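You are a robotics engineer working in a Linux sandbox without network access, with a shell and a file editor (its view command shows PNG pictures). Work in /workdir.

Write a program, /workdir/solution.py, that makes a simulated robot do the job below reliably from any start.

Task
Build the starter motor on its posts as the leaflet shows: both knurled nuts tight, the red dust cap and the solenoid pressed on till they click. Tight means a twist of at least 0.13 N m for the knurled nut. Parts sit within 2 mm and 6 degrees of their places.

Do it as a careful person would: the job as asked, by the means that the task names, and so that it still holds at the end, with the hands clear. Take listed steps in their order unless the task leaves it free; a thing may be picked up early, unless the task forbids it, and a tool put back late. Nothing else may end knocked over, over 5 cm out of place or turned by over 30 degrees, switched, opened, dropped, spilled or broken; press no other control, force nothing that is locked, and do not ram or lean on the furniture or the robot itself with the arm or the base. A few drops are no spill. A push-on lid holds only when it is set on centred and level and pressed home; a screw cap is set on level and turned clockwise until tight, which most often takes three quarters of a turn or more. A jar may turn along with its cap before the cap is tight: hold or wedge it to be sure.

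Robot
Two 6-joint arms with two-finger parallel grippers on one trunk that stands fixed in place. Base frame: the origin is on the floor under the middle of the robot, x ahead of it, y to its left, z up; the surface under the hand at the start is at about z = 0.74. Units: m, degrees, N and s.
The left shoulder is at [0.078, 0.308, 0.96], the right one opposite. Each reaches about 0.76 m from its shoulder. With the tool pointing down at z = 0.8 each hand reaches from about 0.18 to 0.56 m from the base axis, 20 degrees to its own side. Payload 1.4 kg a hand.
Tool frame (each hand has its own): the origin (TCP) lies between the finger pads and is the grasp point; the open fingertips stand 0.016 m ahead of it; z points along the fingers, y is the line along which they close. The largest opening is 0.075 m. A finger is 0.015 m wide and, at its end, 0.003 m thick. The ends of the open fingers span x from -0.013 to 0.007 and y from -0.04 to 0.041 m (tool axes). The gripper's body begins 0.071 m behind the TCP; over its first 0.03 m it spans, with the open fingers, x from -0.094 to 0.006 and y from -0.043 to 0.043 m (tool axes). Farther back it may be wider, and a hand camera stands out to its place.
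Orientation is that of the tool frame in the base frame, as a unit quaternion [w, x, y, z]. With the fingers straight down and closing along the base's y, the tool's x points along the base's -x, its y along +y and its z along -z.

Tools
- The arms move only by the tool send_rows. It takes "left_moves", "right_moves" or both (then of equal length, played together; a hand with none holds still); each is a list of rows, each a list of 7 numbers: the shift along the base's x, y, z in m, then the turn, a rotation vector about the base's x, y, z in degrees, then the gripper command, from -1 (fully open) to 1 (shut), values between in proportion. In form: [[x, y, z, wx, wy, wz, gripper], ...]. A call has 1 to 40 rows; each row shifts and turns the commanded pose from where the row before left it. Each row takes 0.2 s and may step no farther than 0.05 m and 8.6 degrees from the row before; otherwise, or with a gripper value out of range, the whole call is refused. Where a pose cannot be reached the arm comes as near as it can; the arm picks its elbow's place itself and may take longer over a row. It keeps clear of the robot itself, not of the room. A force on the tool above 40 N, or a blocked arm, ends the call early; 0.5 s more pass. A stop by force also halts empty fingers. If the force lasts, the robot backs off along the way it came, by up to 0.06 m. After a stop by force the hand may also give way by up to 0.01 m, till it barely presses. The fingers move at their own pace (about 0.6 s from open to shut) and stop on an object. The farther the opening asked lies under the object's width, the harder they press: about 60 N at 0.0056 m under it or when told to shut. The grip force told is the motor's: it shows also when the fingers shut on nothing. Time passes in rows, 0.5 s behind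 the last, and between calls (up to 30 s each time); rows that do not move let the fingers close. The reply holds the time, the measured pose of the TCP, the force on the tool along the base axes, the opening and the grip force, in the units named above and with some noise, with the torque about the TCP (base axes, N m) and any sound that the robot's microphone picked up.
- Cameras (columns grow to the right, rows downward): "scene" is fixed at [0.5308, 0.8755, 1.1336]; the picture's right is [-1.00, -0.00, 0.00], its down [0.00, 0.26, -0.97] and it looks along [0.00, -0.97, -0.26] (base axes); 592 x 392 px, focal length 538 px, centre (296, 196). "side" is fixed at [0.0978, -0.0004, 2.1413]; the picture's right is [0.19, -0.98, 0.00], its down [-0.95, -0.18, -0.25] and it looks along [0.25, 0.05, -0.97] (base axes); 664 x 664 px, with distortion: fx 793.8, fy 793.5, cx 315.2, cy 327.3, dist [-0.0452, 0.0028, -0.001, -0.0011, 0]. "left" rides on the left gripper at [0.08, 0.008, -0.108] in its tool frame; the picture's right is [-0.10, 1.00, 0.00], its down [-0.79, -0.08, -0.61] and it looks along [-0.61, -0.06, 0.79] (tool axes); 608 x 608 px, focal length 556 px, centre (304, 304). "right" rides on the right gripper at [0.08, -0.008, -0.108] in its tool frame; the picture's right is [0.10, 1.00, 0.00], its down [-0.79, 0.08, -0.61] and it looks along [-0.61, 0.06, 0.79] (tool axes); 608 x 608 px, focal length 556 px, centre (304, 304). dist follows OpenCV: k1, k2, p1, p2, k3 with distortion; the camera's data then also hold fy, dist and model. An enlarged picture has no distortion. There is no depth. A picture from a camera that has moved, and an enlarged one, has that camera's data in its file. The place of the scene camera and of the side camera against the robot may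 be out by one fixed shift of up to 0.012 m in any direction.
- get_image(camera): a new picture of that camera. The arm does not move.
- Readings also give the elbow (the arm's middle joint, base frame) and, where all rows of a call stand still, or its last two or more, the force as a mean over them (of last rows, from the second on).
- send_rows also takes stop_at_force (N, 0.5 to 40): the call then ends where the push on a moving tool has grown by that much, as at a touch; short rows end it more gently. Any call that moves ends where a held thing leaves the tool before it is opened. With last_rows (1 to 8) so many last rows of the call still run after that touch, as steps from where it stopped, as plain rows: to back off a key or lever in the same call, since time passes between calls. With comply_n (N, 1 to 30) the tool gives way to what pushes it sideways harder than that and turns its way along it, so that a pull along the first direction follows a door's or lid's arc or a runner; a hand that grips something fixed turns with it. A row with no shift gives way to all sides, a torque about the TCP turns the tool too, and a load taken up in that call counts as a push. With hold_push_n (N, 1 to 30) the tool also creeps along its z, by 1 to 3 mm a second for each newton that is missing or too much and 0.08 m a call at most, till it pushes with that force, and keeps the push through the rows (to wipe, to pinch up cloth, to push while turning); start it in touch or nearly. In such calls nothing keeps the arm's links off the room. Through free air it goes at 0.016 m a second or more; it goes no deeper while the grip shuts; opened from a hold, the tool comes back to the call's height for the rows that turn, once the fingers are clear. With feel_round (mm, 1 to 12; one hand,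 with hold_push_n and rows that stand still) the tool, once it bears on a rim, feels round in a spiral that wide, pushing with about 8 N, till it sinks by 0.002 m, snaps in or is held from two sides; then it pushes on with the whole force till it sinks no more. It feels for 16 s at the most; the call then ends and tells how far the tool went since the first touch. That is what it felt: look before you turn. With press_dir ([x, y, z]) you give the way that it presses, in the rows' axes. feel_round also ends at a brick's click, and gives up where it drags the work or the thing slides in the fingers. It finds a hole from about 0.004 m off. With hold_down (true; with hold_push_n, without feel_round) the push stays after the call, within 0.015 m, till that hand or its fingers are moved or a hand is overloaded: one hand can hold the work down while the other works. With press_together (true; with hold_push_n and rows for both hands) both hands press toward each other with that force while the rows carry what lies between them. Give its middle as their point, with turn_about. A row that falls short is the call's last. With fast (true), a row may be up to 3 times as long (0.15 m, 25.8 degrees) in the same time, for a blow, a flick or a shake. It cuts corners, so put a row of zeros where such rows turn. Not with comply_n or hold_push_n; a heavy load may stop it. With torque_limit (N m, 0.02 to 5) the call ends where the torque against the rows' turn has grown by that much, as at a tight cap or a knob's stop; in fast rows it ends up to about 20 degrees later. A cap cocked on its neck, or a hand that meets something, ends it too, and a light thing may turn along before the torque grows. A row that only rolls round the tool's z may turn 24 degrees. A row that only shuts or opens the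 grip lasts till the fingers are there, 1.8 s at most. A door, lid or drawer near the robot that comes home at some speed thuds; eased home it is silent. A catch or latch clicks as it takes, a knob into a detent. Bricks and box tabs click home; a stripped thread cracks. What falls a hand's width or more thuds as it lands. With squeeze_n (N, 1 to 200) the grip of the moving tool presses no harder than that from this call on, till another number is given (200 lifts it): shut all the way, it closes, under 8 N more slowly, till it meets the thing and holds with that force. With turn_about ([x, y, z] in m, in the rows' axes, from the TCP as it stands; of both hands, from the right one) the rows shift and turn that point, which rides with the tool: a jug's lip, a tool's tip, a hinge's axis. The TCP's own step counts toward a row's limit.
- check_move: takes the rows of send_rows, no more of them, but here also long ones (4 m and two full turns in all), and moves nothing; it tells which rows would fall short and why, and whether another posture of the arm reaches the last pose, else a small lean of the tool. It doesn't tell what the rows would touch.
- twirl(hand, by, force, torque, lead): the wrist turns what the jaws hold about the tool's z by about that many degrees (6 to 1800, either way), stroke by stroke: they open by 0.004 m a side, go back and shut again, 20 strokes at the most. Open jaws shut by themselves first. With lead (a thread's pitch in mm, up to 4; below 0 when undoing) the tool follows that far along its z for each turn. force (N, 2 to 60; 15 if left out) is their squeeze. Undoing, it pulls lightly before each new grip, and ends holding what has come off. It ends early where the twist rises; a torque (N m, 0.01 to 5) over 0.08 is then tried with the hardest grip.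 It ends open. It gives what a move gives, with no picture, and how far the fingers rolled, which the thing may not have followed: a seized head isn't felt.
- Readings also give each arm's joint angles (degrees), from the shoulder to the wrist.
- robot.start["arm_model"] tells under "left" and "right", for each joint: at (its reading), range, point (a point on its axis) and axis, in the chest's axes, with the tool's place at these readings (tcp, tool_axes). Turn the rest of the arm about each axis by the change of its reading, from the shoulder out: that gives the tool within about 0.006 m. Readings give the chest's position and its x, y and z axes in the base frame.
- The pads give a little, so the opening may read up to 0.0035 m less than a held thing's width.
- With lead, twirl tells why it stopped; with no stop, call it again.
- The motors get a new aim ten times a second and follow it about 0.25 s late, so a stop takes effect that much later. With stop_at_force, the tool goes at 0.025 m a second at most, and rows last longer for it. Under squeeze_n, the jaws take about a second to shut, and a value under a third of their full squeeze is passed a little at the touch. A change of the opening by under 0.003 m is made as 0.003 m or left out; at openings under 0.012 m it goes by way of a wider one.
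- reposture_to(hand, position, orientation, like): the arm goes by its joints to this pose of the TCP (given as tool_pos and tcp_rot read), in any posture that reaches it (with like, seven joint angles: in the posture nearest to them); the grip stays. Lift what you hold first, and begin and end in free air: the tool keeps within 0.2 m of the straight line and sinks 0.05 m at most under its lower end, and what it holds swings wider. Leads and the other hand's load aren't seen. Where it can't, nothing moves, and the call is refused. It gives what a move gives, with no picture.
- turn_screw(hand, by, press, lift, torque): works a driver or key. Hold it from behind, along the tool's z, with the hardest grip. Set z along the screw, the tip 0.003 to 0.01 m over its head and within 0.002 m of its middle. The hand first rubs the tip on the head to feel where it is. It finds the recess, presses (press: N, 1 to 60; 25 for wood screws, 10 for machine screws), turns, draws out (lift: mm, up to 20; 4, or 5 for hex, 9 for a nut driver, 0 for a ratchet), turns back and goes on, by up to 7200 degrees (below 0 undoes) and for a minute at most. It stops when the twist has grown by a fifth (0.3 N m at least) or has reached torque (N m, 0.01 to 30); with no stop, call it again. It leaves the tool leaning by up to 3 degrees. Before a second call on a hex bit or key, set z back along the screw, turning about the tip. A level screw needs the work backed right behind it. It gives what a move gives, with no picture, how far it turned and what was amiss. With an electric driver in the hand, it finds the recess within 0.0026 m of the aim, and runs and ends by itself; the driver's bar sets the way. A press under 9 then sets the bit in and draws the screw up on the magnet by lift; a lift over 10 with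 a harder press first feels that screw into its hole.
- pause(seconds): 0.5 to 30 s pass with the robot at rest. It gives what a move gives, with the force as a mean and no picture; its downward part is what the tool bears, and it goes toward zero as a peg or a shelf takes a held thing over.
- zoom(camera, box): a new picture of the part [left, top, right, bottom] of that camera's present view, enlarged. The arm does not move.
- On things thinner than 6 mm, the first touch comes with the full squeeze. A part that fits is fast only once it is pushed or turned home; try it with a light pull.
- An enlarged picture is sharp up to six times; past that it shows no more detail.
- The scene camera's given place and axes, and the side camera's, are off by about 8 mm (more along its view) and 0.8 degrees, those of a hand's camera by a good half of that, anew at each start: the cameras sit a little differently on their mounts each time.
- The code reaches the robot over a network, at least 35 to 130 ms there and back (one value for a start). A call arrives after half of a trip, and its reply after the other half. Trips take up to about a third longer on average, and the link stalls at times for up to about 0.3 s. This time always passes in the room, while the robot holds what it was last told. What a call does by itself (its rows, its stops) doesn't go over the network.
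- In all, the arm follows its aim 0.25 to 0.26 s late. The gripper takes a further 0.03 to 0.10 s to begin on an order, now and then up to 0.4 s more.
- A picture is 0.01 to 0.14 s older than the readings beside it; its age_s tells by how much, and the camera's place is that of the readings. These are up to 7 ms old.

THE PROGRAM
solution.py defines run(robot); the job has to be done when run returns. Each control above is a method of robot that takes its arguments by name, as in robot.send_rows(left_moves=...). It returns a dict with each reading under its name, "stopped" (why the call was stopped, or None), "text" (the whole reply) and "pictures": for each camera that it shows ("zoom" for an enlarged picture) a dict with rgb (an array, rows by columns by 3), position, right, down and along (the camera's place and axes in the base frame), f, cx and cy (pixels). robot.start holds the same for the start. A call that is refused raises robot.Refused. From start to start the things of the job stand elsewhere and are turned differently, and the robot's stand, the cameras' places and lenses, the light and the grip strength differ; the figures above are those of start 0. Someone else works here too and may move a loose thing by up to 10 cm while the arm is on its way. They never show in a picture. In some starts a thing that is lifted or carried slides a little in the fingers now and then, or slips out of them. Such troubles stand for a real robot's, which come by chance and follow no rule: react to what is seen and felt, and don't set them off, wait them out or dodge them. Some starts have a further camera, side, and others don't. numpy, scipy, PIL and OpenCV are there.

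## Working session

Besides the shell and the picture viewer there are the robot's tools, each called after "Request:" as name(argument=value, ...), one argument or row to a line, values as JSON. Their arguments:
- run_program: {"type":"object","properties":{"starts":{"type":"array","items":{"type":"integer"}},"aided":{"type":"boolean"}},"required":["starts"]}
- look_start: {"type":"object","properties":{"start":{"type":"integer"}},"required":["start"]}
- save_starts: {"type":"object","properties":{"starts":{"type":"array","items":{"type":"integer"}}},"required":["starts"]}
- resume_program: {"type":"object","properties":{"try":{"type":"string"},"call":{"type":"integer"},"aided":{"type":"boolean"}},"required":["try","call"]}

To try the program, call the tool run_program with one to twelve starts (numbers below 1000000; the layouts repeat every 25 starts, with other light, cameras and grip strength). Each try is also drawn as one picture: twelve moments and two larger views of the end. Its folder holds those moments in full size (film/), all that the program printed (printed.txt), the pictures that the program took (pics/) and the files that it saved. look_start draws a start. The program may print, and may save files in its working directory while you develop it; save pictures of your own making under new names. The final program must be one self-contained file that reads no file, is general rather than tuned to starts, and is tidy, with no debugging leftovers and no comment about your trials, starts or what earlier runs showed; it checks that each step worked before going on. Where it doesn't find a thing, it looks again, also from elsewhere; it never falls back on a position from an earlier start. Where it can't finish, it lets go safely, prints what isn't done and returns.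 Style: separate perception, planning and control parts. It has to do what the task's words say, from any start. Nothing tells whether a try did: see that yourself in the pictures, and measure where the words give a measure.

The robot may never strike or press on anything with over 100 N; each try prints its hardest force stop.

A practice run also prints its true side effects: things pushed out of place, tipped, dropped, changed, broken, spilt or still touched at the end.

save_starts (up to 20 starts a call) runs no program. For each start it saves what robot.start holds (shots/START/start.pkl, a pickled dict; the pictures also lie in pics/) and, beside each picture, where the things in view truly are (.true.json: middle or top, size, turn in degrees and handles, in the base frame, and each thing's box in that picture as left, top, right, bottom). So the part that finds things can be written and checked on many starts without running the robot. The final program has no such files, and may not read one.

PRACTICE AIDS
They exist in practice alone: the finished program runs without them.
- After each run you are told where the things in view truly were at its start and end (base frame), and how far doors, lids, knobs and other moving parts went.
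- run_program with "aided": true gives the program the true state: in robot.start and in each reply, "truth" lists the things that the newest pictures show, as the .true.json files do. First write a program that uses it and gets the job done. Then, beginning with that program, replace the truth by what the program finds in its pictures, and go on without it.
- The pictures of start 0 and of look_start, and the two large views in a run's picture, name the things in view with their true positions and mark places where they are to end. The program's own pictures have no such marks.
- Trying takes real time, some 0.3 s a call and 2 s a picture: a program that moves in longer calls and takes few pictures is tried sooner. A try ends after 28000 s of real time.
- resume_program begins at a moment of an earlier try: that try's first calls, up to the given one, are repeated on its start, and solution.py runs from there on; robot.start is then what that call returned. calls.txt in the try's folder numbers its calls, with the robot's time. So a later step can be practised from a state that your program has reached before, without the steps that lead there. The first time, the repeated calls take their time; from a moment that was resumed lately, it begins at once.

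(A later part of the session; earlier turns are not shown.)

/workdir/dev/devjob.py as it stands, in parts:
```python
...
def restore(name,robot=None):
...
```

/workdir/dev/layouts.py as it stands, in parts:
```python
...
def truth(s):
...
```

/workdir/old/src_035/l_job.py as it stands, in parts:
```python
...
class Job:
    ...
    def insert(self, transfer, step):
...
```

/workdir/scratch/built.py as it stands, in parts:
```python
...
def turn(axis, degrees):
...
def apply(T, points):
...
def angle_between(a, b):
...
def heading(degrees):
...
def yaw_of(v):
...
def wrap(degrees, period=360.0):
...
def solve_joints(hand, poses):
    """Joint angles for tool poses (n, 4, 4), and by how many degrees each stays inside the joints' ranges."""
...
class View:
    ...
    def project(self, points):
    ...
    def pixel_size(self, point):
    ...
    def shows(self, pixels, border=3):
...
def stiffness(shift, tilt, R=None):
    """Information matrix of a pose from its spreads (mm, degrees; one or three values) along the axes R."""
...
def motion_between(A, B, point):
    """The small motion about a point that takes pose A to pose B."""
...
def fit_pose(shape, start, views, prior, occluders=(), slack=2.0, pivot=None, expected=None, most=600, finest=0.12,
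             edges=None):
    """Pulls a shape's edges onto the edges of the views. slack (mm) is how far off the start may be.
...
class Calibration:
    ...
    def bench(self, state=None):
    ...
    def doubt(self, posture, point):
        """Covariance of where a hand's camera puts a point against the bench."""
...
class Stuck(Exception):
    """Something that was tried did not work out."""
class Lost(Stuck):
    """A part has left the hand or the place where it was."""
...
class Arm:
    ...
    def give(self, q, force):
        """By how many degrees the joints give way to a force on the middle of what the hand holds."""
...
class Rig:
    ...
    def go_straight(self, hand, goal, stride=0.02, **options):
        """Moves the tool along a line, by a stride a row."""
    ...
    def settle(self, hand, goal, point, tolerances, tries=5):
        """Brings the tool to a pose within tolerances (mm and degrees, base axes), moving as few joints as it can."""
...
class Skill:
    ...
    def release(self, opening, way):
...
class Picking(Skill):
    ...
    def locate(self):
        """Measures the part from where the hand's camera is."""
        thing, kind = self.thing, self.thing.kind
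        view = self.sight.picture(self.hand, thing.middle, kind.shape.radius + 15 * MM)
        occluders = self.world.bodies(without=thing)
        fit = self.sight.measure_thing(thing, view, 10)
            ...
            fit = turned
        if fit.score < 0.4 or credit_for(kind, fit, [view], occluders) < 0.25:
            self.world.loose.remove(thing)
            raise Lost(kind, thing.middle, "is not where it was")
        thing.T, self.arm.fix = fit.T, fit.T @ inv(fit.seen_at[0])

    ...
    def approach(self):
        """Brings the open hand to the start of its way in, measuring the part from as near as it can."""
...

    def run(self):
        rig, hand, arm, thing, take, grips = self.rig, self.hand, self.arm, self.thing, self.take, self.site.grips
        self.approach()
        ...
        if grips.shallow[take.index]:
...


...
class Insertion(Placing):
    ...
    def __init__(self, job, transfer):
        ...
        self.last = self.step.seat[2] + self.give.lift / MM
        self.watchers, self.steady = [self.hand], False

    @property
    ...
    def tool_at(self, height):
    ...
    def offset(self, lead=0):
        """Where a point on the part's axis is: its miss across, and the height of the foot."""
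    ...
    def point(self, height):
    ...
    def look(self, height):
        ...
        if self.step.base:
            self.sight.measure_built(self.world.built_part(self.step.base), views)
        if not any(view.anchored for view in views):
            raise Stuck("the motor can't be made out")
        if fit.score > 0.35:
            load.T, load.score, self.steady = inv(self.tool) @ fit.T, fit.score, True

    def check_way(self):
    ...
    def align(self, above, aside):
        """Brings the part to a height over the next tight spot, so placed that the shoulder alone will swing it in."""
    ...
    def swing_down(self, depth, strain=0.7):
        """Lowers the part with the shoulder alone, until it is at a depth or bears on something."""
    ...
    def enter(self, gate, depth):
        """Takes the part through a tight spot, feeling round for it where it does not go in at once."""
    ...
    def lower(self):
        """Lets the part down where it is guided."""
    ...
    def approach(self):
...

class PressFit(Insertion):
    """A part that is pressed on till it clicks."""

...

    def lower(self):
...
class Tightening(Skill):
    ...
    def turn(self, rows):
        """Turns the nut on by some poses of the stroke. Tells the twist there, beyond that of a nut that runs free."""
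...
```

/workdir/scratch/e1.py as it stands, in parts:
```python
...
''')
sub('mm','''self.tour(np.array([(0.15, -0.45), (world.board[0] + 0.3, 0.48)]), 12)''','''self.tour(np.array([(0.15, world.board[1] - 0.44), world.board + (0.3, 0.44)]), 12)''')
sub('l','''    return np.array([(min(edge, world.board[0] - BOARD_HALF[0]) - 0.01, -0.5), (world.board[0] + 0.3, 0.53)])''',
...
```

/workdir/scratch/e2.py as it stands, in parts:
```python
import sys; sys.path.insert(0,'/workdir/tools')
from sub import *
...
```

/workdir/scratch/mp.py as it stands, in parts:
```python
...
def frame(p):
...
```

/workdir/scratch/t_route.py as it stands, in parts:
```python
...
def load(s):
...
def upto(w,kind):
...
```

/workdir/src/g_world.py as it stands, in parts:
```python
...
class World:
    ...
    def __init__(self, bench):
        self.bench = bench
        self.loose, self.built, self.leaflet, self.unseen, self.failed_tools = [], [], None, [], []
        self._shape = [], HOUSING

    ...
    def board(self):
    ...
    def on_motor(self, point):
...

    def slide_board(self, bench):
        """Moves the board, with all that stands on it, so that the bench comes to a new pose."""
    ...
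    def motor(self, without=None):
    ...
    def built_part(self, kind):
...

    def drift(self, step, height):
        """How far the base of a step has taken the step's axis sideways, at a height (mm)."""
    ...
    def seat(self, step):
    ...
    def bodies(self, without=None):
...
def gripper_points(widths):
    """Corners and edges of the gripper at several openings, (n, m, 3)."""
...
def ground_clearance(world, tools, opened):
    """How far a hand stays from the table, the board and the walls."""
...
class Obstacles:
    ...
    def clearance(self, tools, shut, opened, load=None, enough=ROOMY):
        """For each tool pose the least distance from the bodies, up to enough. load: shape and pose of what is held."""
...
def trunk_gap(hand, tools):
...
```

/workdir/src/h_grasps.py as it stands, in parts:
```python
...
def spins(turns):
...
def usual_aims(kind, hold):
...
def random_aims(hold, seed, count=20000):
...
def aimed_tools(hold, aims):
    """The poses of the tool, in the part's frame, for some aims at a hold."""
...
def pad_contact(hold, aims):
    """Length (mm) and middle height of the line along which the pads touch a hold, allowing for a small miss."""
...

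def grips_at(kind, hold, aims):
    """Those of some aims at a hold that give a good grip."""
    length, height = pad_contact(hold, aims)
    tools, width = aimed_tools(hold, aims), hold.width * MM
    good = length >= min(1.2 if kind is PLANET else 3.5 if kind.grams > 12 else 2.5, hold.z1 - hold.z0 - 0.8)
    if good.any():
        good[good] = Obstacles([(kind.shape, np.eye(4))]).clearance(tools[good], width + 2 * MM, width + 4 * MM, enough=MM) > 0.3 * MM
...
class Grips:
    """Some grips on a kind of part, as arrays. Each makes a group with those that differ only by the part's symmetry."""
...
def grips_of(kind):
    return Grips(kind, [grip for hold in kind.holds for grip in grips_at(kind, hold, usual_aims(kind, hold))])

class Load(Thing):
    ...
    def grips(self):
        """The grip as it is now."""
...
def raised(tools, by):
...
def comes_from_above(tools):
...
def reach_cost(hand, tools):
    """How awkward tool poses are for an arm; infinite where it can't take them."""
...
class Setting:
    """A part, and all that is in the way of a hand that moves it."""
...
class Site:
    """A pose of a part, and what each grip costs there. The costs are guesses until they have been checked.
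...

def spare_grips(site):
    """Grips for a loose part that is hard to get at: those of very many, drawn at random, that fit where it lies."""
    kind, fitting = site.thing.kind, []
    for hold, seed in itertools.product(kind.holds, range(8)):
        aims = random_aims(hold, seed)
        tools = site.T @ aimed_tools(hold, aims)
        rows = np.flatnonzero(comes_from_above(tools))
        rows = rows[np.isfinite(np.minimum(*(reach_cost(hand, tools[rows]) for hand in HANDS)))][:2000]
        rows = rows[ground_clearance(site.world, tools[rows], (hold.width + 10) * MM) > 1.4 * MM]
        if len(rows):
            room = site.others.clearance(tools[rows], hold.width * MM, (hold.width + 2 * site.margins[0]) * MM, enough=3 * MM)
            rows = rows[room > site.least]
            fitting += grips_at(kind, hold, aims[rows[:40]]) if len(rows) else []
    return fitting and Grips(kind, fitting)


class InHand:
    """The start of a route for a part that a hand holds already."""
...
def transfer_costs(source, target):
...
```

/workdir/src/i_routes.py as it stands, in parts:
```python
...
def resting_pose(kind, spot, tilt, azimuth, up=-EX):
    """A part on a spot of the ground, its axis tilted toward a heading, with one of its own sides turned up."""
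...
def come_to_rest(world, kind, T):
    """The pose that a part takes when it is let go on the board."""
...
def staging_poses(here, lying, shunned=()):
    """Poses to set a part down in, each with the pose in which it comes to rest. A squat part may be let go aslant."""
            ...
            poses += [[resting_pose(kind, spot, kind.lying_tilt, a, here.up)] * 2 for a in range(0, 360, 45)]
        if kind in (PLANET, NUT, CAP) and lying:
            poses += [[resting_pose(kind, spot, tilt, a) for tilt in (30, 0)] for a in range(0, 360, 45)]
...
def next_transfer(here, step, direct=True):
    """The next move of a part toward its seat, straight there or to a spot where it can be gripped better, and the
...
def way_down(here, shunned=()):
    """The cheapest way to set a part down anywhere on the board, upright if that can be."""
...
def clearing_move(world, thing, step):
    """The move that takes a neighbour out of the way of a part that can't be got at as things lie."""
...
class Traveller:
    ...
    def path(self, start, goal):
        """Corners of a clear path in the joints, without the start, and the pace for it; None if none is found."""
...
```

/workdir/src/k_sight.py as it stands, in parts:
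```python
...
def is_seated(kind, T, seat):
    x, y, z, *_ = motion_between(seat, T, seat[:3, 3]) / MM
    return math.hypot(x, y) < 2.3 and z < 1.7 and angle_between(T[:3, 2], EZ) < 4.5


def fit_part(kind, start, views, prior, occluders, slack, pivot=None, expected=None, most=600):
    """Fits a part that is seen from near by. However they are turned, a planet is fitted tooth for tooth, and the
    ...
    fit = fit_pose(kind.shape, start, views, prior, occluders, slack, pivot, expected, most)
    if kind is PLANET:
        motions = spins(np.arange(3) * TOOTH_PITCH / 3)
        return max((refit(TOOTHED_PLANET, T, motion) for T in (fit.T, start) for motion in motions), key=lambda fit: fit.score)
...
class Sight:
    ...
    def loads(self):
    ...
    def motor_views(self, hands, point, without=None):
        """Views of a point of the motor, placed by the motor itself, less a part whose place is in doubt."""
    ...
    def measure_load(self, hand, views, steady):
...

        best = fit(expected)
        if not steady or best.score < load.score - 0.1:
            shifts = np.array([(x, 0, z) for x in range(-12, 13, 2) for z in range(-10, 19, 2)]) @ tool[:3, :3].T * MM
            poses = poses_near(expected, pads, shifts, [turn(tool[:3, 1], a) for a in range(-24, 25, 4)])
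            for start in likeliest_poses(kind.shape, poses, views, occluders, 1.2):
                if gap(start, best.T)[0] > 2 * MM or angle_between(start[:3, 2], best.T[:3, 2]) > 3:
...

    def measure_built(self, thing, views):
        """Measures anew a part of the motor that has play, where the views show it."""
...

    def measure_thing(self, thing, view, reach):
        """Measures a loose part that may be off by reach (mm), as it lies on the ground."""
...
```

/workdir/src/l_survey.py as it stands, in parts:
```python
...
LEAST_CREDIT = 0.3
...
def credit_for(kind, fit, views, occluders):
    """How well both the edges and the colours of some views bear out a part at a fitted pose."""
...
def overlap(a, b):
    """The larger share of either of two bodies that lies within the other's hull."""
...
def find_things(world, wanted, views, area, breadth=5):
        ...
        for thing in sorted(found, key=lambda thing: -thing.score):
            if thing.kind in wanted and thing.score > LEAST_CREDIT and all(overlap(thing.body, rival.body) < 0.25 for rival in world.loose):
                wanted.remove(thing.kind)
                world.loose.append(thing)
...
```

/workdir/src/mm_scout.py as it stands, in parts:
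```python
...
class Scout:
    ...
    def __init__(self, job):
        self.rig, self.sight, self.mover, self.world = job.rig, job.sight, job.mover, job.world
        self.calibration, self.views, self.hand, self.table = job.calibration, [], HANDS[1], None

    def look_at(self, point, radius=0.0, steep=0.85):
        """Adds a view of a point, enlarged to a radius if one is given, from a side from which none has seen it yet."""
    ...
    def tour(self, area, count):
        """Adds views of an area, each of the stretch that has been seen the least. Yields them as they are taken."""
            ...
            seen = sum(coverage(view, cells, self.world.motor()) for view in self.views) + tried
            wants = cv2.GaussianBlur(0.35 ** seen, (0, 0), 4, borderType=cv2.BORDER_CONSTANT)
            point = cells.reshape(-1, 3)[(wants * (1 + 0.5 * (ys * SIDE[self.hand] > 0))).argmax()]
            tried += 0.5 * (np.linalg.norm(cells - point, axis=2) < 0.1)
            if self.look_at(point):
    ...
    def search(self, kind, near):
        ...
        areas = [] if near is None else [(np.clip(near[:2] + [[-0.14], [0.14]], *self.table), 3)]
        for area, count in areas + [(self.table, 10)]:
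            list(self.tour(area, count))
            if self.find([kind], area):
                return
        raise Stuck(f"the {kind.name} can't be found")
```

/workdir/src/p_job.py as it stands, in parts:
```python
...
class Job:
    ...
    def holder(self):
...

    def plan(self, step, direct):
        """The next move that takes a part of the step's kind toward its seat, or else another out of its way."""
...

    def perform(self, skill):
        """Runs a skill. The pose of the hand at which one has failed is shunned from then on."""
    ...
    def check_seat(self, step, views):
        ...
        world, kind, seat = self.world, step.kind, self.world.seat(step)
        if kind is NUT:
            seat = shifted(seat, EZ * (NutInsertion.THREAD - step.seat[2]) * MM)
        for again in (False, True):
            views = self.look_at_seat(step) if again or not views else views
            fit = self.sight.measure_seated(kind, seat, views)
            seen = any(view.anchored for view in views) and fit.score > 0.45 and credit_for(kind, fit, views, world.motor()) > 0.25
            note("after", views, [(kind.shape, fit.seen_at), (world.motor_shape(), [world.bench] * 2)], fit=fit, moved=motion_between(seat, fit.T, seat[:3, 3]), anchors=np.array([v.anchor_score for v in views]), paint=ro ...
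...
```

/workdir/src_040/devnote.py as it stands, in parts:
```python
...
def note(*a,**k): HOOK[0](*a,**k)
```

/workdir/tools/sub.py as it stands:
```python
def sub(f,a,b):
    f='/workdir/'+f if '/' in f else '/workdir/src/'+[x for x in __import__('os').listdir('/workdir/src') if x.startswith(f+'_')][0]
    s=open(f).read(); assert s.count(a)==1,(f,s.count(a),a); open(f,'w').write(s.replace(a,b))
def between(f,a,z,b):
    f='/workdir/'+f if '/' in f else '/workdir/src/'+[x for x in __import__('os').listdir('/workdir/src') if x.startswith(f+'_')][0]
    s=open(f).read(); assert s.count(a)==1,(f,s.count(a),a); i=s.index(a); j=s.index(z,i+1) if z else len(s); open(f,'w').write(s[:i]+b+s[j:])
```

```bash
cd /workdir && cat > scratch/e3.py <<'EOF'
import sys; sys.path.insert(0,'/workdir/tools')
from sub import *
sub('o','''        self.watchers, self.steady = [self.hand], False
''','''        self.watchers, self.steady, self.base_turns = [self.hand], False, [0]
''')
sub('o','''            self.sight.measure_built(self.world.built_part(self.step.base), views)
''','''            self.sight.measure_built(self.world.built_part(self.step.base), views, self.base_turns)
''')
sub('o','''        if fit.score > 0.35:
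            load.T, load.score, self.steady = inv(self.tool) @ fit.T, fit.score, True
''','''        if fit.score > 0.4:
            load.T, load.score, self.steady = inv(self.tool) @ fit.T, fit.score, True
        elif fit.count > 20:
            raise Stuck(f"the {load.kind.name} can't be made out in the hand")
''')
between('o','''    def run(self):
        """Returns views of the seat''','class PressFit','''    def descend(self):
        gates = self.step.gates
        for gate, floor in zip(gates, [gate.height + 2 for gate in gates[1:]] + [self.last]):
            if self.height > gate.height - 1 and self.last < gate.height + 4:
                self.enter(gate, max(gate.height - 3.5, floor, self.last))
        self.lower()

    def run(self):
        """Returns views of the seat after the hand has left it."""
        self.approach()
        self.descend()
        self.release(self.give.opening, self.give.way)
        return self.sight.motor_views(self.watchers, self.point(self.step.seat[2] + self.step.kind.height / MM))


class PlanetInsertion(Insertion):
    """A planet is let go once it is seen to have caught its pin, since the ring's rim stops the fingers there."""

    def __init__(self, job, transfer):
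        super().__init__(job, transfer)
        self.rim, self.pin = self.step.gates
        self.last = self.pin.height - 2

    def look(self, height):
        super().look(height)
        fingertips = apply(inv(self.load.T), gripper_points(np.array([self.arm.width]))[0])[:, 2].min() / MM
        self.last = max(self.rim.height - fingertips, self.pin.height - 2.5)

    def check_way(self):
        if self.last > self.pin.height - 0.7:
            raise Stuck("the planet gear lies too deep in the hand")
        super().check_way()

    def has_caught(self):
        self.steady = False
        self.look(self.pin.height)
        x, y, height = self.offset()
        tilt = angle_between((self.tool @ self.load.T)[:3, 2], EZ)
        note("caught?", foot=self.offset(), tilt=tilt, last=self.last)
        return self.steady and self.load.score > 0.5 and height < self.pin.height - 0.45 and math.hypot(x, y) < 1.0 and tilt < 8

    def turn_carrier(self):
        """Cranks the carrier round to its place by the pin that the planet has caught. Tells whether it still has it."""
        carrier = self.world.built_part(CARRIER)
        for _ in range(5 * (self.world.count_built(PLANET) < 2)):
            error = yaw_of(carrier.T[:3, 0])
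            if abs(error) < 3:
                break
            by = np.clip(-error, -15, 15)
            arm = self.seat[:3, 3] - self.world.bench[:3, 3]
            goal = raised(self.tool_at(self.last + 0.3), turn(EZ, by + 1.5 * np.sign(by)) @ arm - arm)
            self.rig.settle(self.hand, goal, self.load.T[:3, 3], (0.5, 0.5, 0.7, 3, 3, 10))
            self.base_turns = np.linspace(0, 1.2 * by, 5)
            caught, self.base_turns = self.has_caught(), [0]
            note("crank", before=error, after=yaw_of(carrier.T[:3, 0]))
            if not caught:
                return False
        return True

    def descend(self):
        for attempt in range(16):
            self.gate = self.rim if self.height > self.rim.height - 0.5 else self.pin
            above = self.gate.height + 2.5
            if self.height < above - 1.3:
                self.rig.go_straight(self.hand, raised(self.tool, EZ * (above - self.height) * MM), 0.004, rest=1)
            self.align(above, heading(137 * attempt) * 0.35 * (attempt > 3))
            self.swing_down(self.pin.height + 2 if self.gate is self.rim else self.last - 1, strain=0.45)
            if self.height < self.pin.height + 0.2 and self.has_caught() and self.turn_carrier():
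                return
        raise Stuck("the planet gear does not catch its pin")


''')
sub('g','''    def drift(self, step, height):''','''    def count_built(self, kind):
        return sum(thing.kind is kind for thing in self.built)

    def move_built(self, thing, T):
        """Gives a part of the motor a new pose in the bench frame. The carrier takes its planets along."""
        for rider in self.built:
            if thing.kind is CARRIER and rider.kind is PLANET:
                rider.T = T @ inv(thing.T) @ rider.T
        thing.T = T

    def drift(self, step, height):''')
between('k','    def measure_built(','    def measure_thing(','''    def measure_built(self, thing, views, turns):
        """Measures anew a part of the motor that has play, and may have made one of some turns."""
        occluders = self.loads() + self.world.motor(without=thing)
        prior = stiffness(0.3, (0.3, 0.3, 4) if thing.kind is CARRIER else (1.5, 1.5, 4))
        fit = max((fit_pose(thing.kind.shape, start, views, prior, occluders, 1.2, EZ * 10 * MM, most=900)
                   for start in self.world.bench @ thing.T @ spins(turns)), key=lambda fit: fit.score)
        if fit.score > 0.45 and fit.count > 40:
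            self.world.move_built(thing, inv(self.world.bench) @ fit.T)

''')
sub('k','''        best = fit(expected)
        if not steady or''','''        best = fit(expected)
        if not steady and kind in (CARRIER, BRUSH_PLATE):
            turned = max(map(fit, best.T @ spins(wrap(np.arange(12, kind.period, 12), kind.period))), key=lambda found: found.score)
            best, expected = (turned, turned.T) if turned.score > best.score + 0.03 else (best, expected)
        if not steady or''')
sub('k','''    x, y, z, *_ = motion_between(seat, T, seat[:3, 3]) / MM
    return math.hypot(x, y) < 2.3 and z < 1.7 and angle_between(T[:3, 2], EZ) < 4.5
''','''    x, y, z, *_ = motion_between(seat, T, seat[:3, 3]) / MM
    if kind in (FRAME, BRUSH_PLATE) and abs(wrap(yaw_of(T[:3, 0]) - yaw_of(seat[:3, 0]), kind.period)) > 5.5:
        return False
    return math.hypot(x, y) < 2.3 and z < 1.7 and angle_between(T[:3, 2], EZ) < 4.5
''')
sub('p','fit.score > 0.45 and credit_for','fit.score > 0.45 + 0.1 * (kind is PLANET) and credit_for')
sub('n','if fit.score < 0.4 or credit_for(kind, fit, [view], occluders) < 0.25:','if fit.score < 0.35 or credit_for(kind, fit, [view], occluders) < 0.27:')
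EOF
python3 scratch/e3.py; cd scratch; cat t_why*.py | head -60; ls w*.pkl survey*.pkl | tr '\n' ' '
```

```text
"""why no route: t_why.py S kind [index]"""
from t_route import *
w=load(int(sys.argv[1])); kind=globals()[sys.argv[2].upper()]; st,th=upto(w,kind)
if len(sys.argv)>3: th=[t for t in w.loose if t.kind is kind][int(sys.argv[3])]
print(kind.name,(th.middle/MM).round(),'axis',th.T[:3,2],'x',th.T[:3,0],'board',((th.middle[:2]-w.board)/MM).round(),'near',[(t.kind.name,round(np.linalg.norm(t.middle-th.middle)/MM)) for t in w.loose if t is not th and np.linalg.norm(t.middle-th.middle)<.11],'leaflet',(w.leaflet[:3,3]/MM).round(),'grips',len(grips_of(kind).tools),grips_of(kind).groups)
for name,S in (('here',Site(Setting(w,th),th.T)),):
    for h in HANDS:
        T=S.T@S.grips.tools; a=(np.abs(T[:,2,1])<.55)&(T[:,2,2]<.2); b=a&np.isfinite(reach_cost(h,T)); c=b&np.isfinite(reach_cost(h,raised(T,EZ*S.headroom))); d=np.isfinite(S.costs[h])
        ok=[]
        for g in np.argsort(S.best_of_groups(h))[:60]:
            while np.isfinite(S.best_of_groups(h)[g]):
                r=S.check(h,g)
                if r: ok.append((int(S.grips.tilt[r.index]),round(float(r.cost),1))); break
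        print(name,h,'attitude',a.sum(),'reach',b.sum(),'head',c.sum(),'ground',d.sum(),'checked',len(ok),sorted(dict(ok[::-1]).items()))
"""what blocks the picks: t_why2.py S kind [index]"""
from t_route import *
from collections import Counter
w=load(int(sys.argv[1])); kind=globals()[sys.argv[2].upper()]; st,th=upto(w,kind)
if len(sys.argv)>3: th=[t for t in w.loose if t.kind is kind][int(sys.argv[3])]
NAME={id(k.shape):k.name for k in KINDS}|{id(HOUSING):'housing',id(HOLDERS):'holders',id(LEAFLET):'leaflet',id(MOUNT):'mount'}
S=Site(Setting(w,th),th.T); obs=[(NAME[id(b[0])],Obstacles([b])) for b in S.others.bodies]
for h in HANDS:
    rows=np.flatnonzero(np.isfinite(S.costs[h])); C=Counter()
    if not len(rows): continue
    W=S.grips.width[rows]; D=np.array([o.clearance(S.tools(rows),W,W+.01,enough=.02) for _,o in obs])
    for i,k in enumerate(rows):
        j=D[:,i].argmin(); why=obs[j][0] if D[j,i]<.0025 else 'free' if S.ways_out(h,k,0,W[i]+.01) else 'noway'
        C[int(S.grips.tilt[k]),why]+=1
    print(h,sorted(C.items()))
from t_route import *
import i_routes
w=load(int(sys.argv[1])); kind=globals()[sys.argv[2].upper()]; st,th=upto(w,kind)
print([(s/MM).round() for s in staging_spots(w,th)])
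S=Setting(w,th); here=Site(S,th.T); there=Site(S,w.seat(st),st)
for T,rest in staging_poses(w,th,True):
    s=Site(S,T)
    if T[2,2]<.9:
        print((T[:2,3]/MM).round(),'az %.0f'%yaw_of(T[:3,2]),[sorted(set(s.grips.tilt[np.isfinite(s.costs[h])].astype(int).tolist())) for h in HANDS], transfer_costs(here,s).min(1),transfer_costs(s,there).min(1))
survey0.pkl survey1.pkl survey10.pkl survey14.pkl survey15.pkl survey2.pkl survey3.pkl survey4.pkl survey5.pkl survey6.pkl survey7.pkl survey9.pkl world0.pkl world1.pkl world10.pkl world14.pkl world15.pkl world2.pkl world3.pkl world4.pkl world5.pkl world6.pkl world7.pkl world9.pkl 
```

```bash
cd /workdir/scratch && for s in 8 11 12 13 16 17 18 19 20 21 22 23; do [ -f ../runs/040_start$s/s0.pkl ] && cp ../runs/040_start$s/s0.pkl w$s.pkl; done; ls w[0-9]*.pkl; cat > t_why4.py <<'EOF'
from t_route import *
from collections import Counter
w=restore(sys.argv[1]).world; st=STEPS[len(w.built)]; kind=st.kind; th=next(t for t in w.loose if t.kind is kind)
print(kind.name,(th.middle/MM).round(),'axis',th.T[:3,2],'bench',w.bench[:3,3],'near',[(t.kind.name,round(np.linalg.norm(t.middle-th.middle)/MM)) for t in w.loose if t is not th and np.linalg.norm(t.middle-th.middle)<.11])
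S=Site(Setting(w,th),th.T)
for h in HANDS:
    T=S.T@S.grips.tools; a=comes_from_above(T); q,m=solve_joints(h,T); b=a&(m>4.5); c=b&(trunk_gap(h,T)>3*MM); d=np.isfinite(S.costs[h])
    print(h,'attitude',a.sum(),'reach',b.sum(),'trunk',c.sum(),'ground',d.sum(), 'best trunk gap',trunk_gap(h,T[b]).max(initial=-1)/MM)
t=time.time(); G=spare_grips(S); print('spare',G and G.groups,time.time()-t)
if G:
    A=Site(S.setting,th.T,grips=G); print([np.isfinite(A.costs[h]).sum() for h in HANDS])
t=time.time(); tr,c=next_transfer(S,st); print(tr and (tr.hand,tr.cost,tr.target.step is not None),c,time.time()-t)
EOF
python3 t_why4.py ../runs/040_start23/crash.pkl; python3 t_why4.py ../runs/040_start18/crash.pkl; grep -n "spring" ../runs/040_start23/notes.txt | grep -v candidate | cut -c1-100 | head
```

```text
w11.pkl
w12.pkl
w16.pkl
w17.pkl
w18.pkl
w19.pkl
w20.pkl
w21.pkl
w23.pkl
w8.pkl
return spring [338.  40. 765.] axis [0. 0. 1.] bench [0.32 0.06 0.76] near []
left attitude 9792 reach 2941 trunk 2893 ground 669 best trunk gap 154.56755927228218
right attitude 9792 reach 2746 trunk 2326 ground 496 best trunk gap 138.89130181442107
spare [] 3.482846736907959
None inf 10.200929641723633
shift fork [379. -15. 811.] axis [ 0.01 -0.16  0.99] bench [0.38 0.01 0.75] near []
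left attitude 1109 reach 262 trunk 262 ground 241 best trunk gap 163.54693009233756
right attitude 1109 reach 336 trunk 336 ground 295 best trunk gap 183.59206303652988
spare 3 10.06925916671753
[np.int64(3), np.int64(0)]
None inf 16.156811714172363
56: 56 68.9 found missing ['return spring'] doubtful [('field frame', np.float64(0.61)), ('ring gear
69: 69 135.0 found missing ['field frame'] doubtful [('return spring', np.float64(0.43))]
77:FOUND armature 0.71 [335 350 793] t0, dust cap 0.66 [ 207 -276  748] t0, solenoid 0.79 [ 335 -182
470:450 1400.6 TROUBLE trouble there is no way to grip the return spring
471:451 1400.6 TROUBLE trouble there is no way to grip the return spring
472:452 1400.6 TROUBLE trouble there is no way to grip the return spring
473:453 1400.6 TROUBLE trouble there is no way to grip the return spring
474:454 1400.6 TROUBLE trouble there is no way to grip the return spring
475:455 1400.6 TROUBLE trouble there is no way to grip the return spring
476:456 1400.6 TROUBLE trouble there is no way to grip the return spring
```

```bash
cd /workdir && grep -n "spring" runs/040_start23/notes.txt | head -14 | cut -c1-180; grep FOUND runs/040_start23/notes.txt | tr ',' '\n' | grep -i spring; ls runs/040_start23/find*; cd scratch; cat > t_seen.py <<'EOF'
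"""t_seen.py pkl x y z [mm]: crops of all views round a point"""
from t_route import *
job=restore(sys.argv[1]); V=job.saved['views']; p=np.array(list(map(float,sys.argv[2:5])))*MM; r=float(sys.argv[5]) if sys.argv[5:] else 40
print('area',job.saved.get('area'),'bench',job.world.bench[:3,3],len(V)); ims=[]
for k,v in enumerate(V):
    u=v.project(p)
    if v.shows(u,-10):
        h=r*MM/v.pixel_size(p); s=200/(2*h); M=np.array([[s,0,100-s*u[0]],[0,s,100-s*u[1]]]); im=cv2.warpAffine(np.ascontiguousarray(v.rgb[:,:,::-1]),M,(200,200)); cv2.putText(im,str(k),(3,14),0,.5,(0,255,0)); ims.append(im)
while len(ims)%6: ims.append(np.zeros((200,200,3),np.uint8))
cv2.imwrite('v1.png',np.vstack([np.hstack(ims[i:i+6]) for i in range(0,len(ims),6)]))
EOF
python3 t_seen.py $(ls ../runs/040_start23/find* | head -1) 181 -62 750; python3 - <<'EOF'
import sys; sys.path.insert(0,'/workdir/dev')
from layouts import *
print([(t['name'],t['centre'],t['tilt']) for t in truth(23) if 'spring' in t['name']])
EOF
```

```text
53: 53 68.9 candidate kind return spring merit 0.28 credit 0.41 at [413.78 160.89 760.7 ] score [0.4  0.46 0.37] n [ 78 112 111]
54: 54 68.9 candidate kind return spring merit 0.26 credit 0.44 at [457.68  21.9  759.92] score [0.55 0.38 0.46] n [ 34 112 112]
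55: 55 68.9 candidate kind return spring merit 0.26 credit 0.43 at [ 274.16 -292.04  748.84] score [0.52 0.43 0.39] n [ 94 112 111]
56: 56 68.9 found missing ['return spring'] doubtful [('field frame', np.float64(0.61)), ('ring gear', np.float64(0.38)), ('knurled nut', np.float64(0.58))]
66: 66 135.0 candidate kind return spring merit 0.28 credit 0.43 at [496.77 340.82 748.7 ] score [0.3  0.65 0.38] n [112 112 112]
67: 67 135.0 candidate kind return spring merit 0.27 credit 0.41 at [512.98 326.33 748.26] score [0.26 0.66 0.32] n [111 112 112]
68: 68 135.0 candidate kind return spring merit 0.25 credit 0.31 at [355.53  54.2  760.36] score [0.47 0.42 0.36] n [51 47 46]
69: 69 135.0 found missing ['field frame'] doubtful [('return spring', np.float64(0.43))]
73: 73 162.8 candidate kind return spring merit 0.25 credit 0.31 at [355.53  54.2  760.36] score [0.47 0.42 0.36] n [51 47 46]
74: 74 162.8 candidate kind return spring merit 0.21 credit 0.44 at [338.3   40.27 764.64] score [0.38 0.48] n [72 90]
75: 75 162.8 candidate kind return spring merit 0.2 credit 0.41 at [174.48 -59.1  752.93] score [0.02 0.71 0.89] n [111  97  29]
77:FOUND armature 0.71 [335 350 793] t0, dust cap 0.66 [ 207 -276  748] t0, solenoid 0.79 [ 335 -182  775] t90, brush plate 0.76 [348 178 761] t0, pinion drive 0.84 [203 -12 775] t
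470:450 1400.6 TROUBLE trouble there is no way to grip the return spring
471:451 1400.6 TROUBLE trouble there is no way to grip the return spring
 return spring 0.44 [338  40 765] t0
runs/040_start23/find076.pkl
runs/040_start23/find252.pkl
area [[ 0.14 -0.5 ]
 [ 0.65  0.53]] bench [0.32 0.06 0.76] 32
[('return spring', [0.181, -0.062, 0.751], 0)]
```

View /workdir/scratch/v1.png

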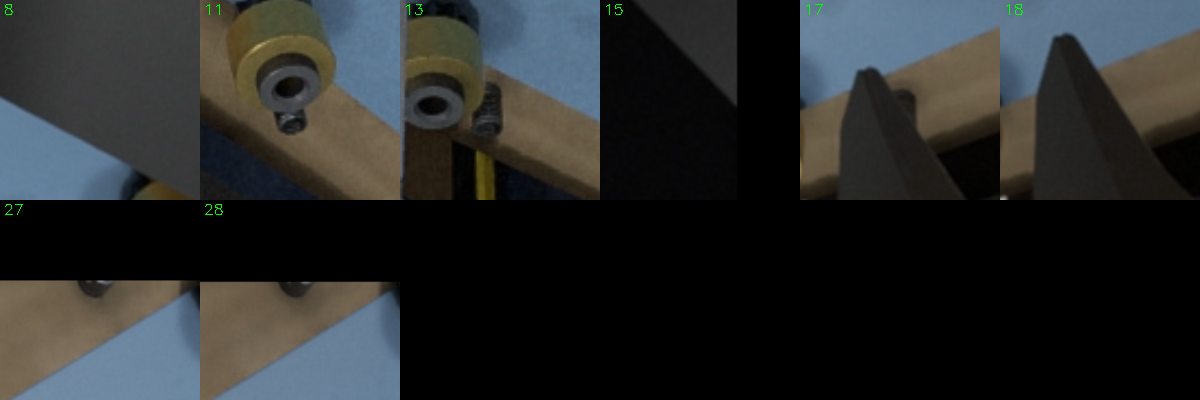

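```bash
cd /workdir && sed -n 1,38p src/l_survey.py && cat > scratch/e4.py <<'EOF'
import sys; sys.path.insert(0,'/workdir/tools')
from sub import *
sub('g','''        self.loose, self.built, self.leaflet, self.unseen, self.failed_tools = [], [], None, [], []
''','''        self.loose, self.built, self.leaflet, self.unseen, self.failed_tools, self.doubted = [], [], None, [], [], []
''')
sub('g','''    def slide_board(self, bench):''','''    def doubt(self, thing):
        """Forgets a loose part. It takes a clear sight to find it in the same place again."""
        self.loose.remove(thing)
        self.doubted.append(thing)

    def is_doubted(self, thing):
        return any(some.kind is thing.kind and np.linalg.norm(some.middle - thing.middle) < 20 * MM for some in self.doubted)

    def slide_board(self, bench):''')
sub('n','''            self.world.loose.remove(thing)
            raise Lost(kind, thing.middle, "is not where it was")''','''            self.world.doubt(thing)
            raise Lost(kind, thing.middle, "is not where it was")''')
sub('l','''            if thing.kind in wanted and thing.score > LEAST_CREDIT and all(overlap(thing.body, rival.body) < 0.25 for rival in world.loose):
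''','''            least = CLEAR_CREDIT if world.is_doubted(thing) else LEAST_CREDIT
            if thing.kind in wanted and thing.score > least and all(overlap(thing.body, rival.body) < 0.25 for rival in world.loose):
''')
between('p','    def plan(self','    def perform','''    def way_to_fetch(self, step):
        """The first move for the handiest loose part of a step's kind, or else for another that is in its way."""
        world = self.world
        things = [thing for thing in world.loose if thing.kind is step.kind]
        things = [thing for thing in things if world.on_motor(thing.middle)] or things

        def cheapest(tight):
            plans = [next_transfer(Site(Setting(world, thing), thing.T, tight=tight), step) for thing in things]
            return min(plans, key=lambda plan: plan[1])[0]

        transfer = cheapest(False)
        if transfer is None and not world.on_motor(things[0].middle) and things[0].score > 0.5:
            transfer = clearing_move(world, things[0], step) or cheapest(True)
        if transfer is None:
            world.doubt(things[0])
            raise Lost(step.kind, things[0].middle, "can't be gripped where it seems to lie")
        return transfer

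    def plan(self, step, direct):
        """The next move toward doing a step. Unless it may be direct, a held part is set down first."""
        if hand := self.holder():
            here = InHand(self.world, hand, self.rig.arms[hand].load)
            transfer = (here.setting.thing.kind is step.kind and next_transfer(here, step, direct)[0]) or way_down(here)
            if transfer is None:
                raise Stuck(f"there is no way to set the {here.setting.thing.kind.name} down")
        else:
            transfer = self.way_to_fetch(step)
        note("==", kind=transfer.target.thing.kind.name, hand=transfer.hand, cost=round(transfer.cost, 1), tilt=transfer.target.grips.tilt[transfer.give.index], lift=transfer.give.lift, direct=bool(transfer.target.step))
        return transfer

''')
sub('h','''def grips_at(kind, hold, aims):
    """Those of some aims at a hold that give a good grip."""
    length, height = pad_contact(hold, aims)
    tools, width = aimed_tools(hold, aims), hold.width * MM
    good = length >= min(1.2 if kind is PLANET else 3.5 if kind.grams > 12 else 2.5, hold.z1 - hold.z0 - 0.8)
''','''def least_contact(kind, hold):
    return min(1.2 if kind is PLANET else 3.5 if kind.grams > 12 else 2.5, hold.z1 - hold.z0 - 0.8)


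def grips_at(kind, hold, aims, least):
    """The grips for those of some aims at a hold that give a least length (mm) of contact."""
    length, height = pad_contact(hold, aims)
    tools, width = aimed_tools(hold, aims), hold.width * MM
    good = length >= least
''')
sub('h','''    return Grips(kind, [grip for hold in kind.holds for grip in grips_at(kind, hold, usual_aims(kind, hold))])''',
'''    return Grips(kind, [grip for hold in kind.holds for grip in grips_at(kind, hold, usual_aims(kind, hold), least_contact(kind, hold))])''')
between('h','def spare_grips','class InHand','''def spare_grips(site):
    """Grips for a loose part that is hard to get at: those of very many, drawn at random, that fit where it lies."""
    kind, fitting = site.thing.kind, []
    for hold, seed in itertools.product(kind.holds, range(8)):
        aims, least = random_aims(hold, seed), least_contact(kind, hold) * (0.6 if site.tight and kind.grams < 12 else 1)
        tools, opening = site.T @ aimed_tools(hold, aims), (hold.width + 2 * site.margins[0]) * MM
        rows = np.flatnonzero(comes_from_above(tools))
        rows = rows[np.isfinite(np.minimum(*(reach_cost(hand, tools[rows]) for hand in HANDS)))][:3000]
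        rows = rows[pad_contact(hold, aims[rows])[0] >= least][:1500]
        rows = rows[ground_clearance(site.world, tools[rows], opening) > 1.4 * MM]
        if len(rows):
            rows = rows[site.others.clearance(tools[rows], hold.width * MM, opening, enough=3 * MM) > site.least]
            fitting += grips_at(kind, hold, aims[rows[:25]], least) if len(rows) else []
    return fitting and Grips(kind, fitting)


''')
sub('mm','''self.tour(np.array([(0.15, world.board[1] - 0.44), world.board + (0.3, 0.44)]), 12)''','''self.tour(world.board + np.array([(-0.25, -0.44), (0.3, 0.44)]), 13)''')
sub('mm','''            point = cells.reshape(-1, 3)[(wants * (1 + 0.5 * (ys * SIDE[self.hand] > 0))).argmax()]
''','''            wants *= (1 + 0.5 * (ys * SIDE[self.hand] > 0)) * self.chance.uniform(0.9, 1.1, xs.shape)
            point = cells.reshape(-1, 3)[wants.argmax()]
''')
sub('mm','''job.calibration, [], HANDS[1], None
''','''job.calibration, [], HANDS[1], None
        self.chance = np.random.default_rng(0)
''')
sub('mm','''(0, 0), 4, borderType''','''(0, 0), 3.5, borderType''')
sub('mm','''        for area, count in areas + [(self.table, 10)]:
            list(self.tour(area, count))
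''','''        for area, count in areas + [(self.table, 10)]:
            list(self.tour(area - [[0.04, 0], [0, 0]], count))
''')
EOF
python3 scratch/e4.py; grep -n "LEAST_CREDIT" src/*.py
```

```text
from k_sight import *

CELL = 2.5 * MM
LEAST_CREDIT = 0.3
# Parts are looked for in this order. Those of one tier may look alike, and compete for what is seen.
TIERS = ([FRAME], [ARMATURE, CAP], [SOLENOID, RING, BRUSH_PLATE], [BRACKET, COVER, PINION], [CARRIER, PLUNGER, FORK],
         [NUT, PLANET, SPRING])
KEY_PAINTS = {kind: kind.shape.paints[:1] for kind in KINDS} | {ARMATURE: ["copper"], PINION: ["brass", "dark"], SOLENOID: ["brass", "black"]}


def board_from_afar(view):
    """The middle of the board as a fixed camera shows it."""
    xs, ys = np.meshgrid(np.arange(0.1, 0.8, 0.004), np.arange(-0.45, 0.5, 0.004), indexing="ij")
    points = np.dstack([xs, ys, 0 * xs + TABLE_HEIGHT + BOARD_THICKNESS])
    pixels = view.project(points).astype(np.float32)
    top = cv2.remap(view.rgb, pixels[..., 0], pixels[..., 1], cv2.INTER_LINEAR).astype(float) + 10
    blue = ((top[..., 2] / top[..., 0] > 1.25) & (top[..., 1] > 55)).astype(np.float32)
    cover = cv2.GaussianBlur(cv2.blur(blue, (137, 75), borderType=cv2.BORDER_CONSTANT), (0, 0), 3)
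    return points.reshape(-1, 3)[cover.argmax()]


def housing_from_afar(view):
    starts, near = [], board_from_afar(view)
    for yaw in range(0, 360, 10):
        T = pose(turn(EZ, yaw), near)
        merit, shift = slide_search(HOUSING, T, view, 70, grain=1.5, most=200)
        starts.append((merit, slid(T, view, shift, apply(T, HOUSING.middle))))
    starts.sort(key=lambda start: -start[0])
    return max((fit_pose(HOUSING, T, [view], stiffness(40, (1, 1, 8)), slack=5) for _, T in starts[:4]),
               key=lambda fit: fit.score)


def coverage(view, points, bodies):
    """How well a view shows what is at some points, from 0 to 1."""
    shown = cv2.erode(open_map(view, bodies), np.ones((25, 25), np.uint8), borderValue=0)
    return look_up(shown, view, points) * np.minimum(0.45 / np.linalg.norm(points - view.eye, axis=-1), 1) ** 2


src/l_survey.py:4:LEAST_CREDIT = 0.3
src/l_survey.py:259:            if credit_for(kind, fit, near, occluders) > 0.7 * LEAST_CREDIT:
src/l_survey.py:289:            least = CLEAR_CREDIT if world.is_doubted(thing) else LEAST_CREDIT
```

```bash
cd /workdir && cat > scratch/e5.py <<'EOF'
import sys; sys.path.insert(0,'/workdir/tools')
from sub import *
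sub('l','LEAST_CREDIT = 0.3\n','LEAST_CREDIT, CLEAR_CREDIT = 0.3, 0.52\n')
sub('p','things[0].score > 0.5:','things[0].score > CLEAR_CREDIT:')
sub('mm','''        raise Stuck(f"the {kind.name} can't be found")''','''        self.world.doubted = []
        raise Stuck(f"the {kind.name} can't be found")''')
EOF
python3 scratch/e5.py; cd scratch; export OMP_NUM_THREADS=1; python3 t_why4.py ../runs/040_start18/crash.pkl; (python3 t_route.py 8 11 12 16 17 > a.txt 2>&1 & python3 t_route.py 18 19 20 21 3 > b.txt 2>&1; wait; cat a.txt b.txt)
```

```text
shift fork [379. -15. 811.] axis [ 0.01 -0.16  0.99] bench [0.38 0.01 0.75] near []
left attitude 1109 reach 262 trunk 262 ground 241 best trunk gap 163.54693009233756
right attitude 1109 reach 336 trunk 336 ground 295 best trunk gap 183.59206303652988
spare 44 9.011438608169556
[np.int64(38), np.int64(2)]
('left', np.float64(4.135942856305338), True) 6.635942856305338 15.76733946800232
174 MB 8 [428.  52.] 31s fork(579,59 t0):l3.4>l2.5 3s | frame(493,342 t13):l1.5>l0.7 9s
181 MB 11 [430. -45.] 34s frame(623,198 t15):l1.6>r0.8 10s
181 MB 12 [427.  56.] 41s fork(599,102 t0):l2.1>l2.6 4s | plane(576,41 t0):l7.6 5s | cap(284,37 t0):r2.5>l1.8 7s | solen(630,-191 t90):r1.8>r1.0 4s
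183 MB 16 [379. 107.] 53s fork(569,152 t15):l2.1>l2.4 5s | frame(522,331 t0):l1.2>l0.6 28s
183 MB 17 [376. 104.] 28s nut(223,205 t180):NONE 7s
173 MB 18 [379.  11.] 27s fork(581,-8 t23):r2.7>l2.6 3s | plane(463,-178 t0):r6.3 0s
180 MB 19 [417.  56.] 35s fork(558,36 t0):r2.7>r3.1 5s | frame(559,114 t0):l1.1>l0.8 10s | solen(566,-277 t90):r4.2 1s
180 MB 20 [365.  50.] 31s fork(558,-38 t27):l4.1*>l2.4 7s | plane(317,-298 t0):r6.2 0s
185 MB 21 [368. -44.] 30s fork(568,77 t25):l2.6>l2.6 5s | ring(252,-110 t0):l1.7>l2.5 5s
203 MB 3 [432. 152.] 31s sprin(631,229 t90):l2.7* 3s
```

```bash
cd /workdir/scratch; export OMP_NUM_THREADS=1; python3 - <<'EOF'
import sys; sys.path.insert(0,'/workdir/dev')
from layouts import truth
for s in range(25): print(s,[(t['name'],t['centre'],t['tilt']) for t in truth(s) if ('nut' in t['name'] or 'ring g' in t['name'] or 'cap' in t['name']) and t['tilt']>40], end='; ')
print()
from t_route import *
w=load(17); print([(t.middle/MM,t.T[2,2],t.score) for t in w.loose if t.kind is NUT])
st,th=upto(w,NUT); th=[t for t in w.loose if t.kind is NUT and t.T[2,2]<0][0]
S=Setting(w,th); here=Site(S,th.T); there=Site(S,w.seat(st),st)
print([np.isfinite(here.costs[h]).sum() for h in HANDS],[sorted(set(here.grips.tilt[np.isfinite(here.costs[h])].astype(int).tolist())) for h in HANDS])
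print('there',[sorted(set(there.grips.tilt[np.isfinite(there.costs[h])].astype(int).tolist())) for h in HANDS])
for T,rest in staging_poses(here,True):
    s=Site(S,T)
    print((T[:2,3]/MM).round(),'tilt %.0f az %.0f'%(angle_between(T[:3,2],EZ),yaw_of(T[:3,2])),[(lambda a:(min(a),max(a)) if a else None)(set(s.grips.tilt[np.isfinite(s.costs[h])].astype(int).tolist())) for h in HANDS], transfer_costs(here,s).min(1),transfer_costs(s,there).min(1)) if abs(yaw_of(T[:3,2]))<50 else 0
EOF
```

```text
0 []; 1 []; 2 []; 3 []; 4 []; 5 []; 6 [('knurled nut', [0.324, -0.2, 0.748], 90)]; 7 []; 8 []; 9 []; 10 []; 11 []; 12 []; 13 []; 14 [('knurled nut', [0.275, -0.082, 0.746], 180)]; 15 []; 16 []; 17 [('knurled nut', [0.225, 0.207, 0.746], 180)]; 18 []; 19 []; 20 []; 21 []; 22 [('knurled nut', [0.273, -0.141, 0.746], 180)]; 23 []; 24 []; 
[(array([267.68, -43.95, 757.91]), np.float64(1.0000000000000002), np.float64(0.9170658894145894)), (array([223.55, 205.88, 745.91]), np.float64(-0.9999999999999999), np.float64(0.7736250059371441))]
[np.int64(0), np.int64(12)] [[], [-130]]
there [[-80, -70, -60, -50, -40, -30, -20, -10, 0, 10, 20, 30, 40, 50, 60, 70, 80, 90], [-80, -70, -60, -50, -40, -30, 30, 40, 50, 60, 70, 80, 90]]
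[ 325. -166.] tilt 0 az 0 [(-40, 50), (-50, 50)] [inf inf] [1.49 1.63]
[ 320. -166.] tilt 90 az 0 [(-110, 110), (70, 110)] [inf inf] [ inf 1.73]
[ 321. -171.] tilt 90 az 45 [(-80, 100), (70, 110)] [inf inf] [2.33 1.72]
[ 321. -162.] tilt 90 az -45 [(100, 110), (-110, 110)] [inf inf] [ inf 1.78]
[ 323. -166.] tilt 30 az 0 [(-60, 80), (-60, 80)] [inf inf] [1.75 1.32]
[ 323. -168.] tilt 30 az 45 [(-60, 70), (-70, 90)] [inf inf] [1.77 1.31]
[ 323. -164.] tilt 30 az -45 [(50, 90), (-70, 90)] [inf inf] [1.36 1.39]
[280.  29.] tilt 0 az 0 [(-40, 50), (-40, 50)] [inf inf] [1.53 1.51]
[274.  29.] tilt 90 az 0 [(70, 90), (-110, 100)] [inf inf] [1.99 1.78]
[276.  24.] tilt 90 az 45 [(-90, 110), (80, 110)] [inf inf] [2.1  1.74]
[276.  33.] tilt 90 az -45 [(70, 110), (-110, 110)] [inf inf] [1.98 1.92]
[277.  29.] tilt 30 az 0 [(-40, 50), (-50, 60)] [inf inf] [1.33 1.41]
[278.  27.] tilt 30 az 45 [(-50, 50), (-30, 80)] [inf inf] [1.46 1.3 ]
[278.  31.] tilt 30 az -45 [(-40, 80), (-50, 60)] [inf inf] [1.3  1.55]
[355. 254.] tilt 0 az 0 [(-40, 50), (40, 50)] [inf inf] [1.54 1.47]
[349. 254.] tilt 90 az 0 [(70, 110), None] [inf inf] [1.96  inf]
[351. 249.] tilt 90 az 45 [(-110, 110), None] [inf inf] [1.98  inf]
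[351. 258.] tilt 90 az -45 [(70, 110), None] [inf inf] [1.97  inf]
[352. 254.] tilt 30 az 0 [(-60, 80), (60, 80)] [inf inf] [1.29 2.02]
[353. 252.] tilt 30 az 45 [(-70, 80), (70, 80)] [inf inf] [1.32 1.46]
[353. 256.] tilt 30 az -45 [(-70, 80), (-60, 80)] [inf inf] [1.3  2.94]
```

```bash
cd /workdir && cat > scratch/e6.py <<'EOF'
import sys; sys.path.insert(0,'/workdir/tools')
from sub import *
sub('h','''    if kind is PLANET:
        aims +=''','''    if kind is NUT:
        aims += itertools.product([0], (-140, -130, -120, 120, 130, 140), [0], [2.5], heights)
    if kind is PLANET:
        aims +=''')
sub('i','''        if kind in (PLANET, NUT, CAP) and lying:''','''        if isinstance(here, Site) and here.T[2, 2] < -0.6 and not kind.flips:
            poses += [[resting_pose(kind, spot, 180, 0)] * 2]
        if kind in (PLANET, NUT, CAP) and lying:''')
EOF
python3 scratch/e6.py; cd scratch; export OMP_NUM_THREADS=1; python3 t_route.py 17:nut 14:nut 6:nut; cat > t_flip.py <<'EOF'
"""routes for parts dropped in odd attitudes at random places"""
from t_route import *
rng=np.random.default_rng(int(sys.argv[1]))
for kind in [globals()[k] for k in sys.argv[2:]]:
  for s in (17,20,12):
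    for tilt in (180,kind.lying_tilt):
        if not tilt or (tilt==180 and kind in (CARRIER,ARMATURE,PLUNGER,SOLENOID)): continue
        w=load(s); st,th=upto(w,kind)
        while True:
            p=np.r_[w.board+rng.uniform((-.13,-.26),(.13,.26)),w.board_top]; th.T=resting_pose(kind,p,tilt,rng.uniform(0,360))
            if min(np.linalg.norm(apply(T,sh.skin)[:,:2]-p[:2],axis=1).min() for sh,T in w.bodies(without=th))>kind.shape.radius+.01 and not w.on_motor(p+EZ*.05): break
        t0=time.time(); txt=''
        for n in range(5):
            tr,c=next_transfer(Site(Setting(w,th),th.T),st)
            if not tr: txt+='NONE'; break
            txt+='%s%.1f(%d)'%(tr.hand[0],tr.cost,tr.target.grips.tilt[tr.give.index])+'*'*(tr.source.grips is not grips_of(st.kind))
            if tr.target.step: break
            th.T=come_to_rest(w,th.kind,tr.target.T); txt+='>t%.0f '%angle_between(th.T[:3,2],EZ)
        print(kind.name,s,tilt,(p[:2]/MM).round(),txt,'%.0fs'%(time.time()-t0),flush=True)
EOF
(python3 t_flip.py 0 NUT CAP RING PINION > a.txt 2>&1 & python3 t_flip.py 1 BRUSH_PLATE BRACKET COVER FORK > b.txt 2>&1; wait; cat a.txt b.txt)
```

```text
111 MB 17 [376. 104.] 10s nut(267,-43 t0):l1.6 1s | nut(223,205 t180):r3.6>l3.0>r1.9 9s
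133 MB 14 [430. 104.] 5s nut(321,42 t0):r1.6 1s | nut(277,-84 t180):r4.1>r2.5 4s
141 MB 6 [430. 109.] 1s nut(569,-142 t0):r1.5 0s | nut(329,-196 t90):r2.1 1s
knurled nut 17 180 [436. -31.] r3.1(-130)>t90 r2.0(80) 6s
knurled nut 17 90 [275. 252.] l2.3(80) 1s
Traceback (most recent call last):
  File "/workdir/scratch/t_flip.py", line 8, in <module>
    w=load(s); st,th=upto(w,kind)
                     ~~~~^^^^^^^^
  File "/workdir/scratch/t_route.py", line 11, in upto
    w.loose.remove(next(t for t in w.loose if t.kind is st.kind)); w.built.append(Thing(st.kind,seat_pose(st)))
                   ~~~~^^^^^^^^^^^^^^^^^^^^^^^^^^^^^^^^^^^^^^^^^
StopIteration
brush plate 17 180 [403. 323.] NONE 4s
Traceback (most recent call last):
  File "/workdir/scratch/t_flip.py", line 8, in <module>
    w=load(s); st,th=upto(w,kind)
                     ~~~~^^^^^^^^
  File "/workdir/scratch/t_route.py", line 11, in upto
    w.loose.remove(next(t for t in w.loose if t.kind is st.kind)); w.built.append(Thing(st.kind,seat_pose(st)))
                   ~~~~^^^^^^^^^^^^^^^^^^^^^^^^^^^^^^^^^^^^^^^^^
StopIteration
```

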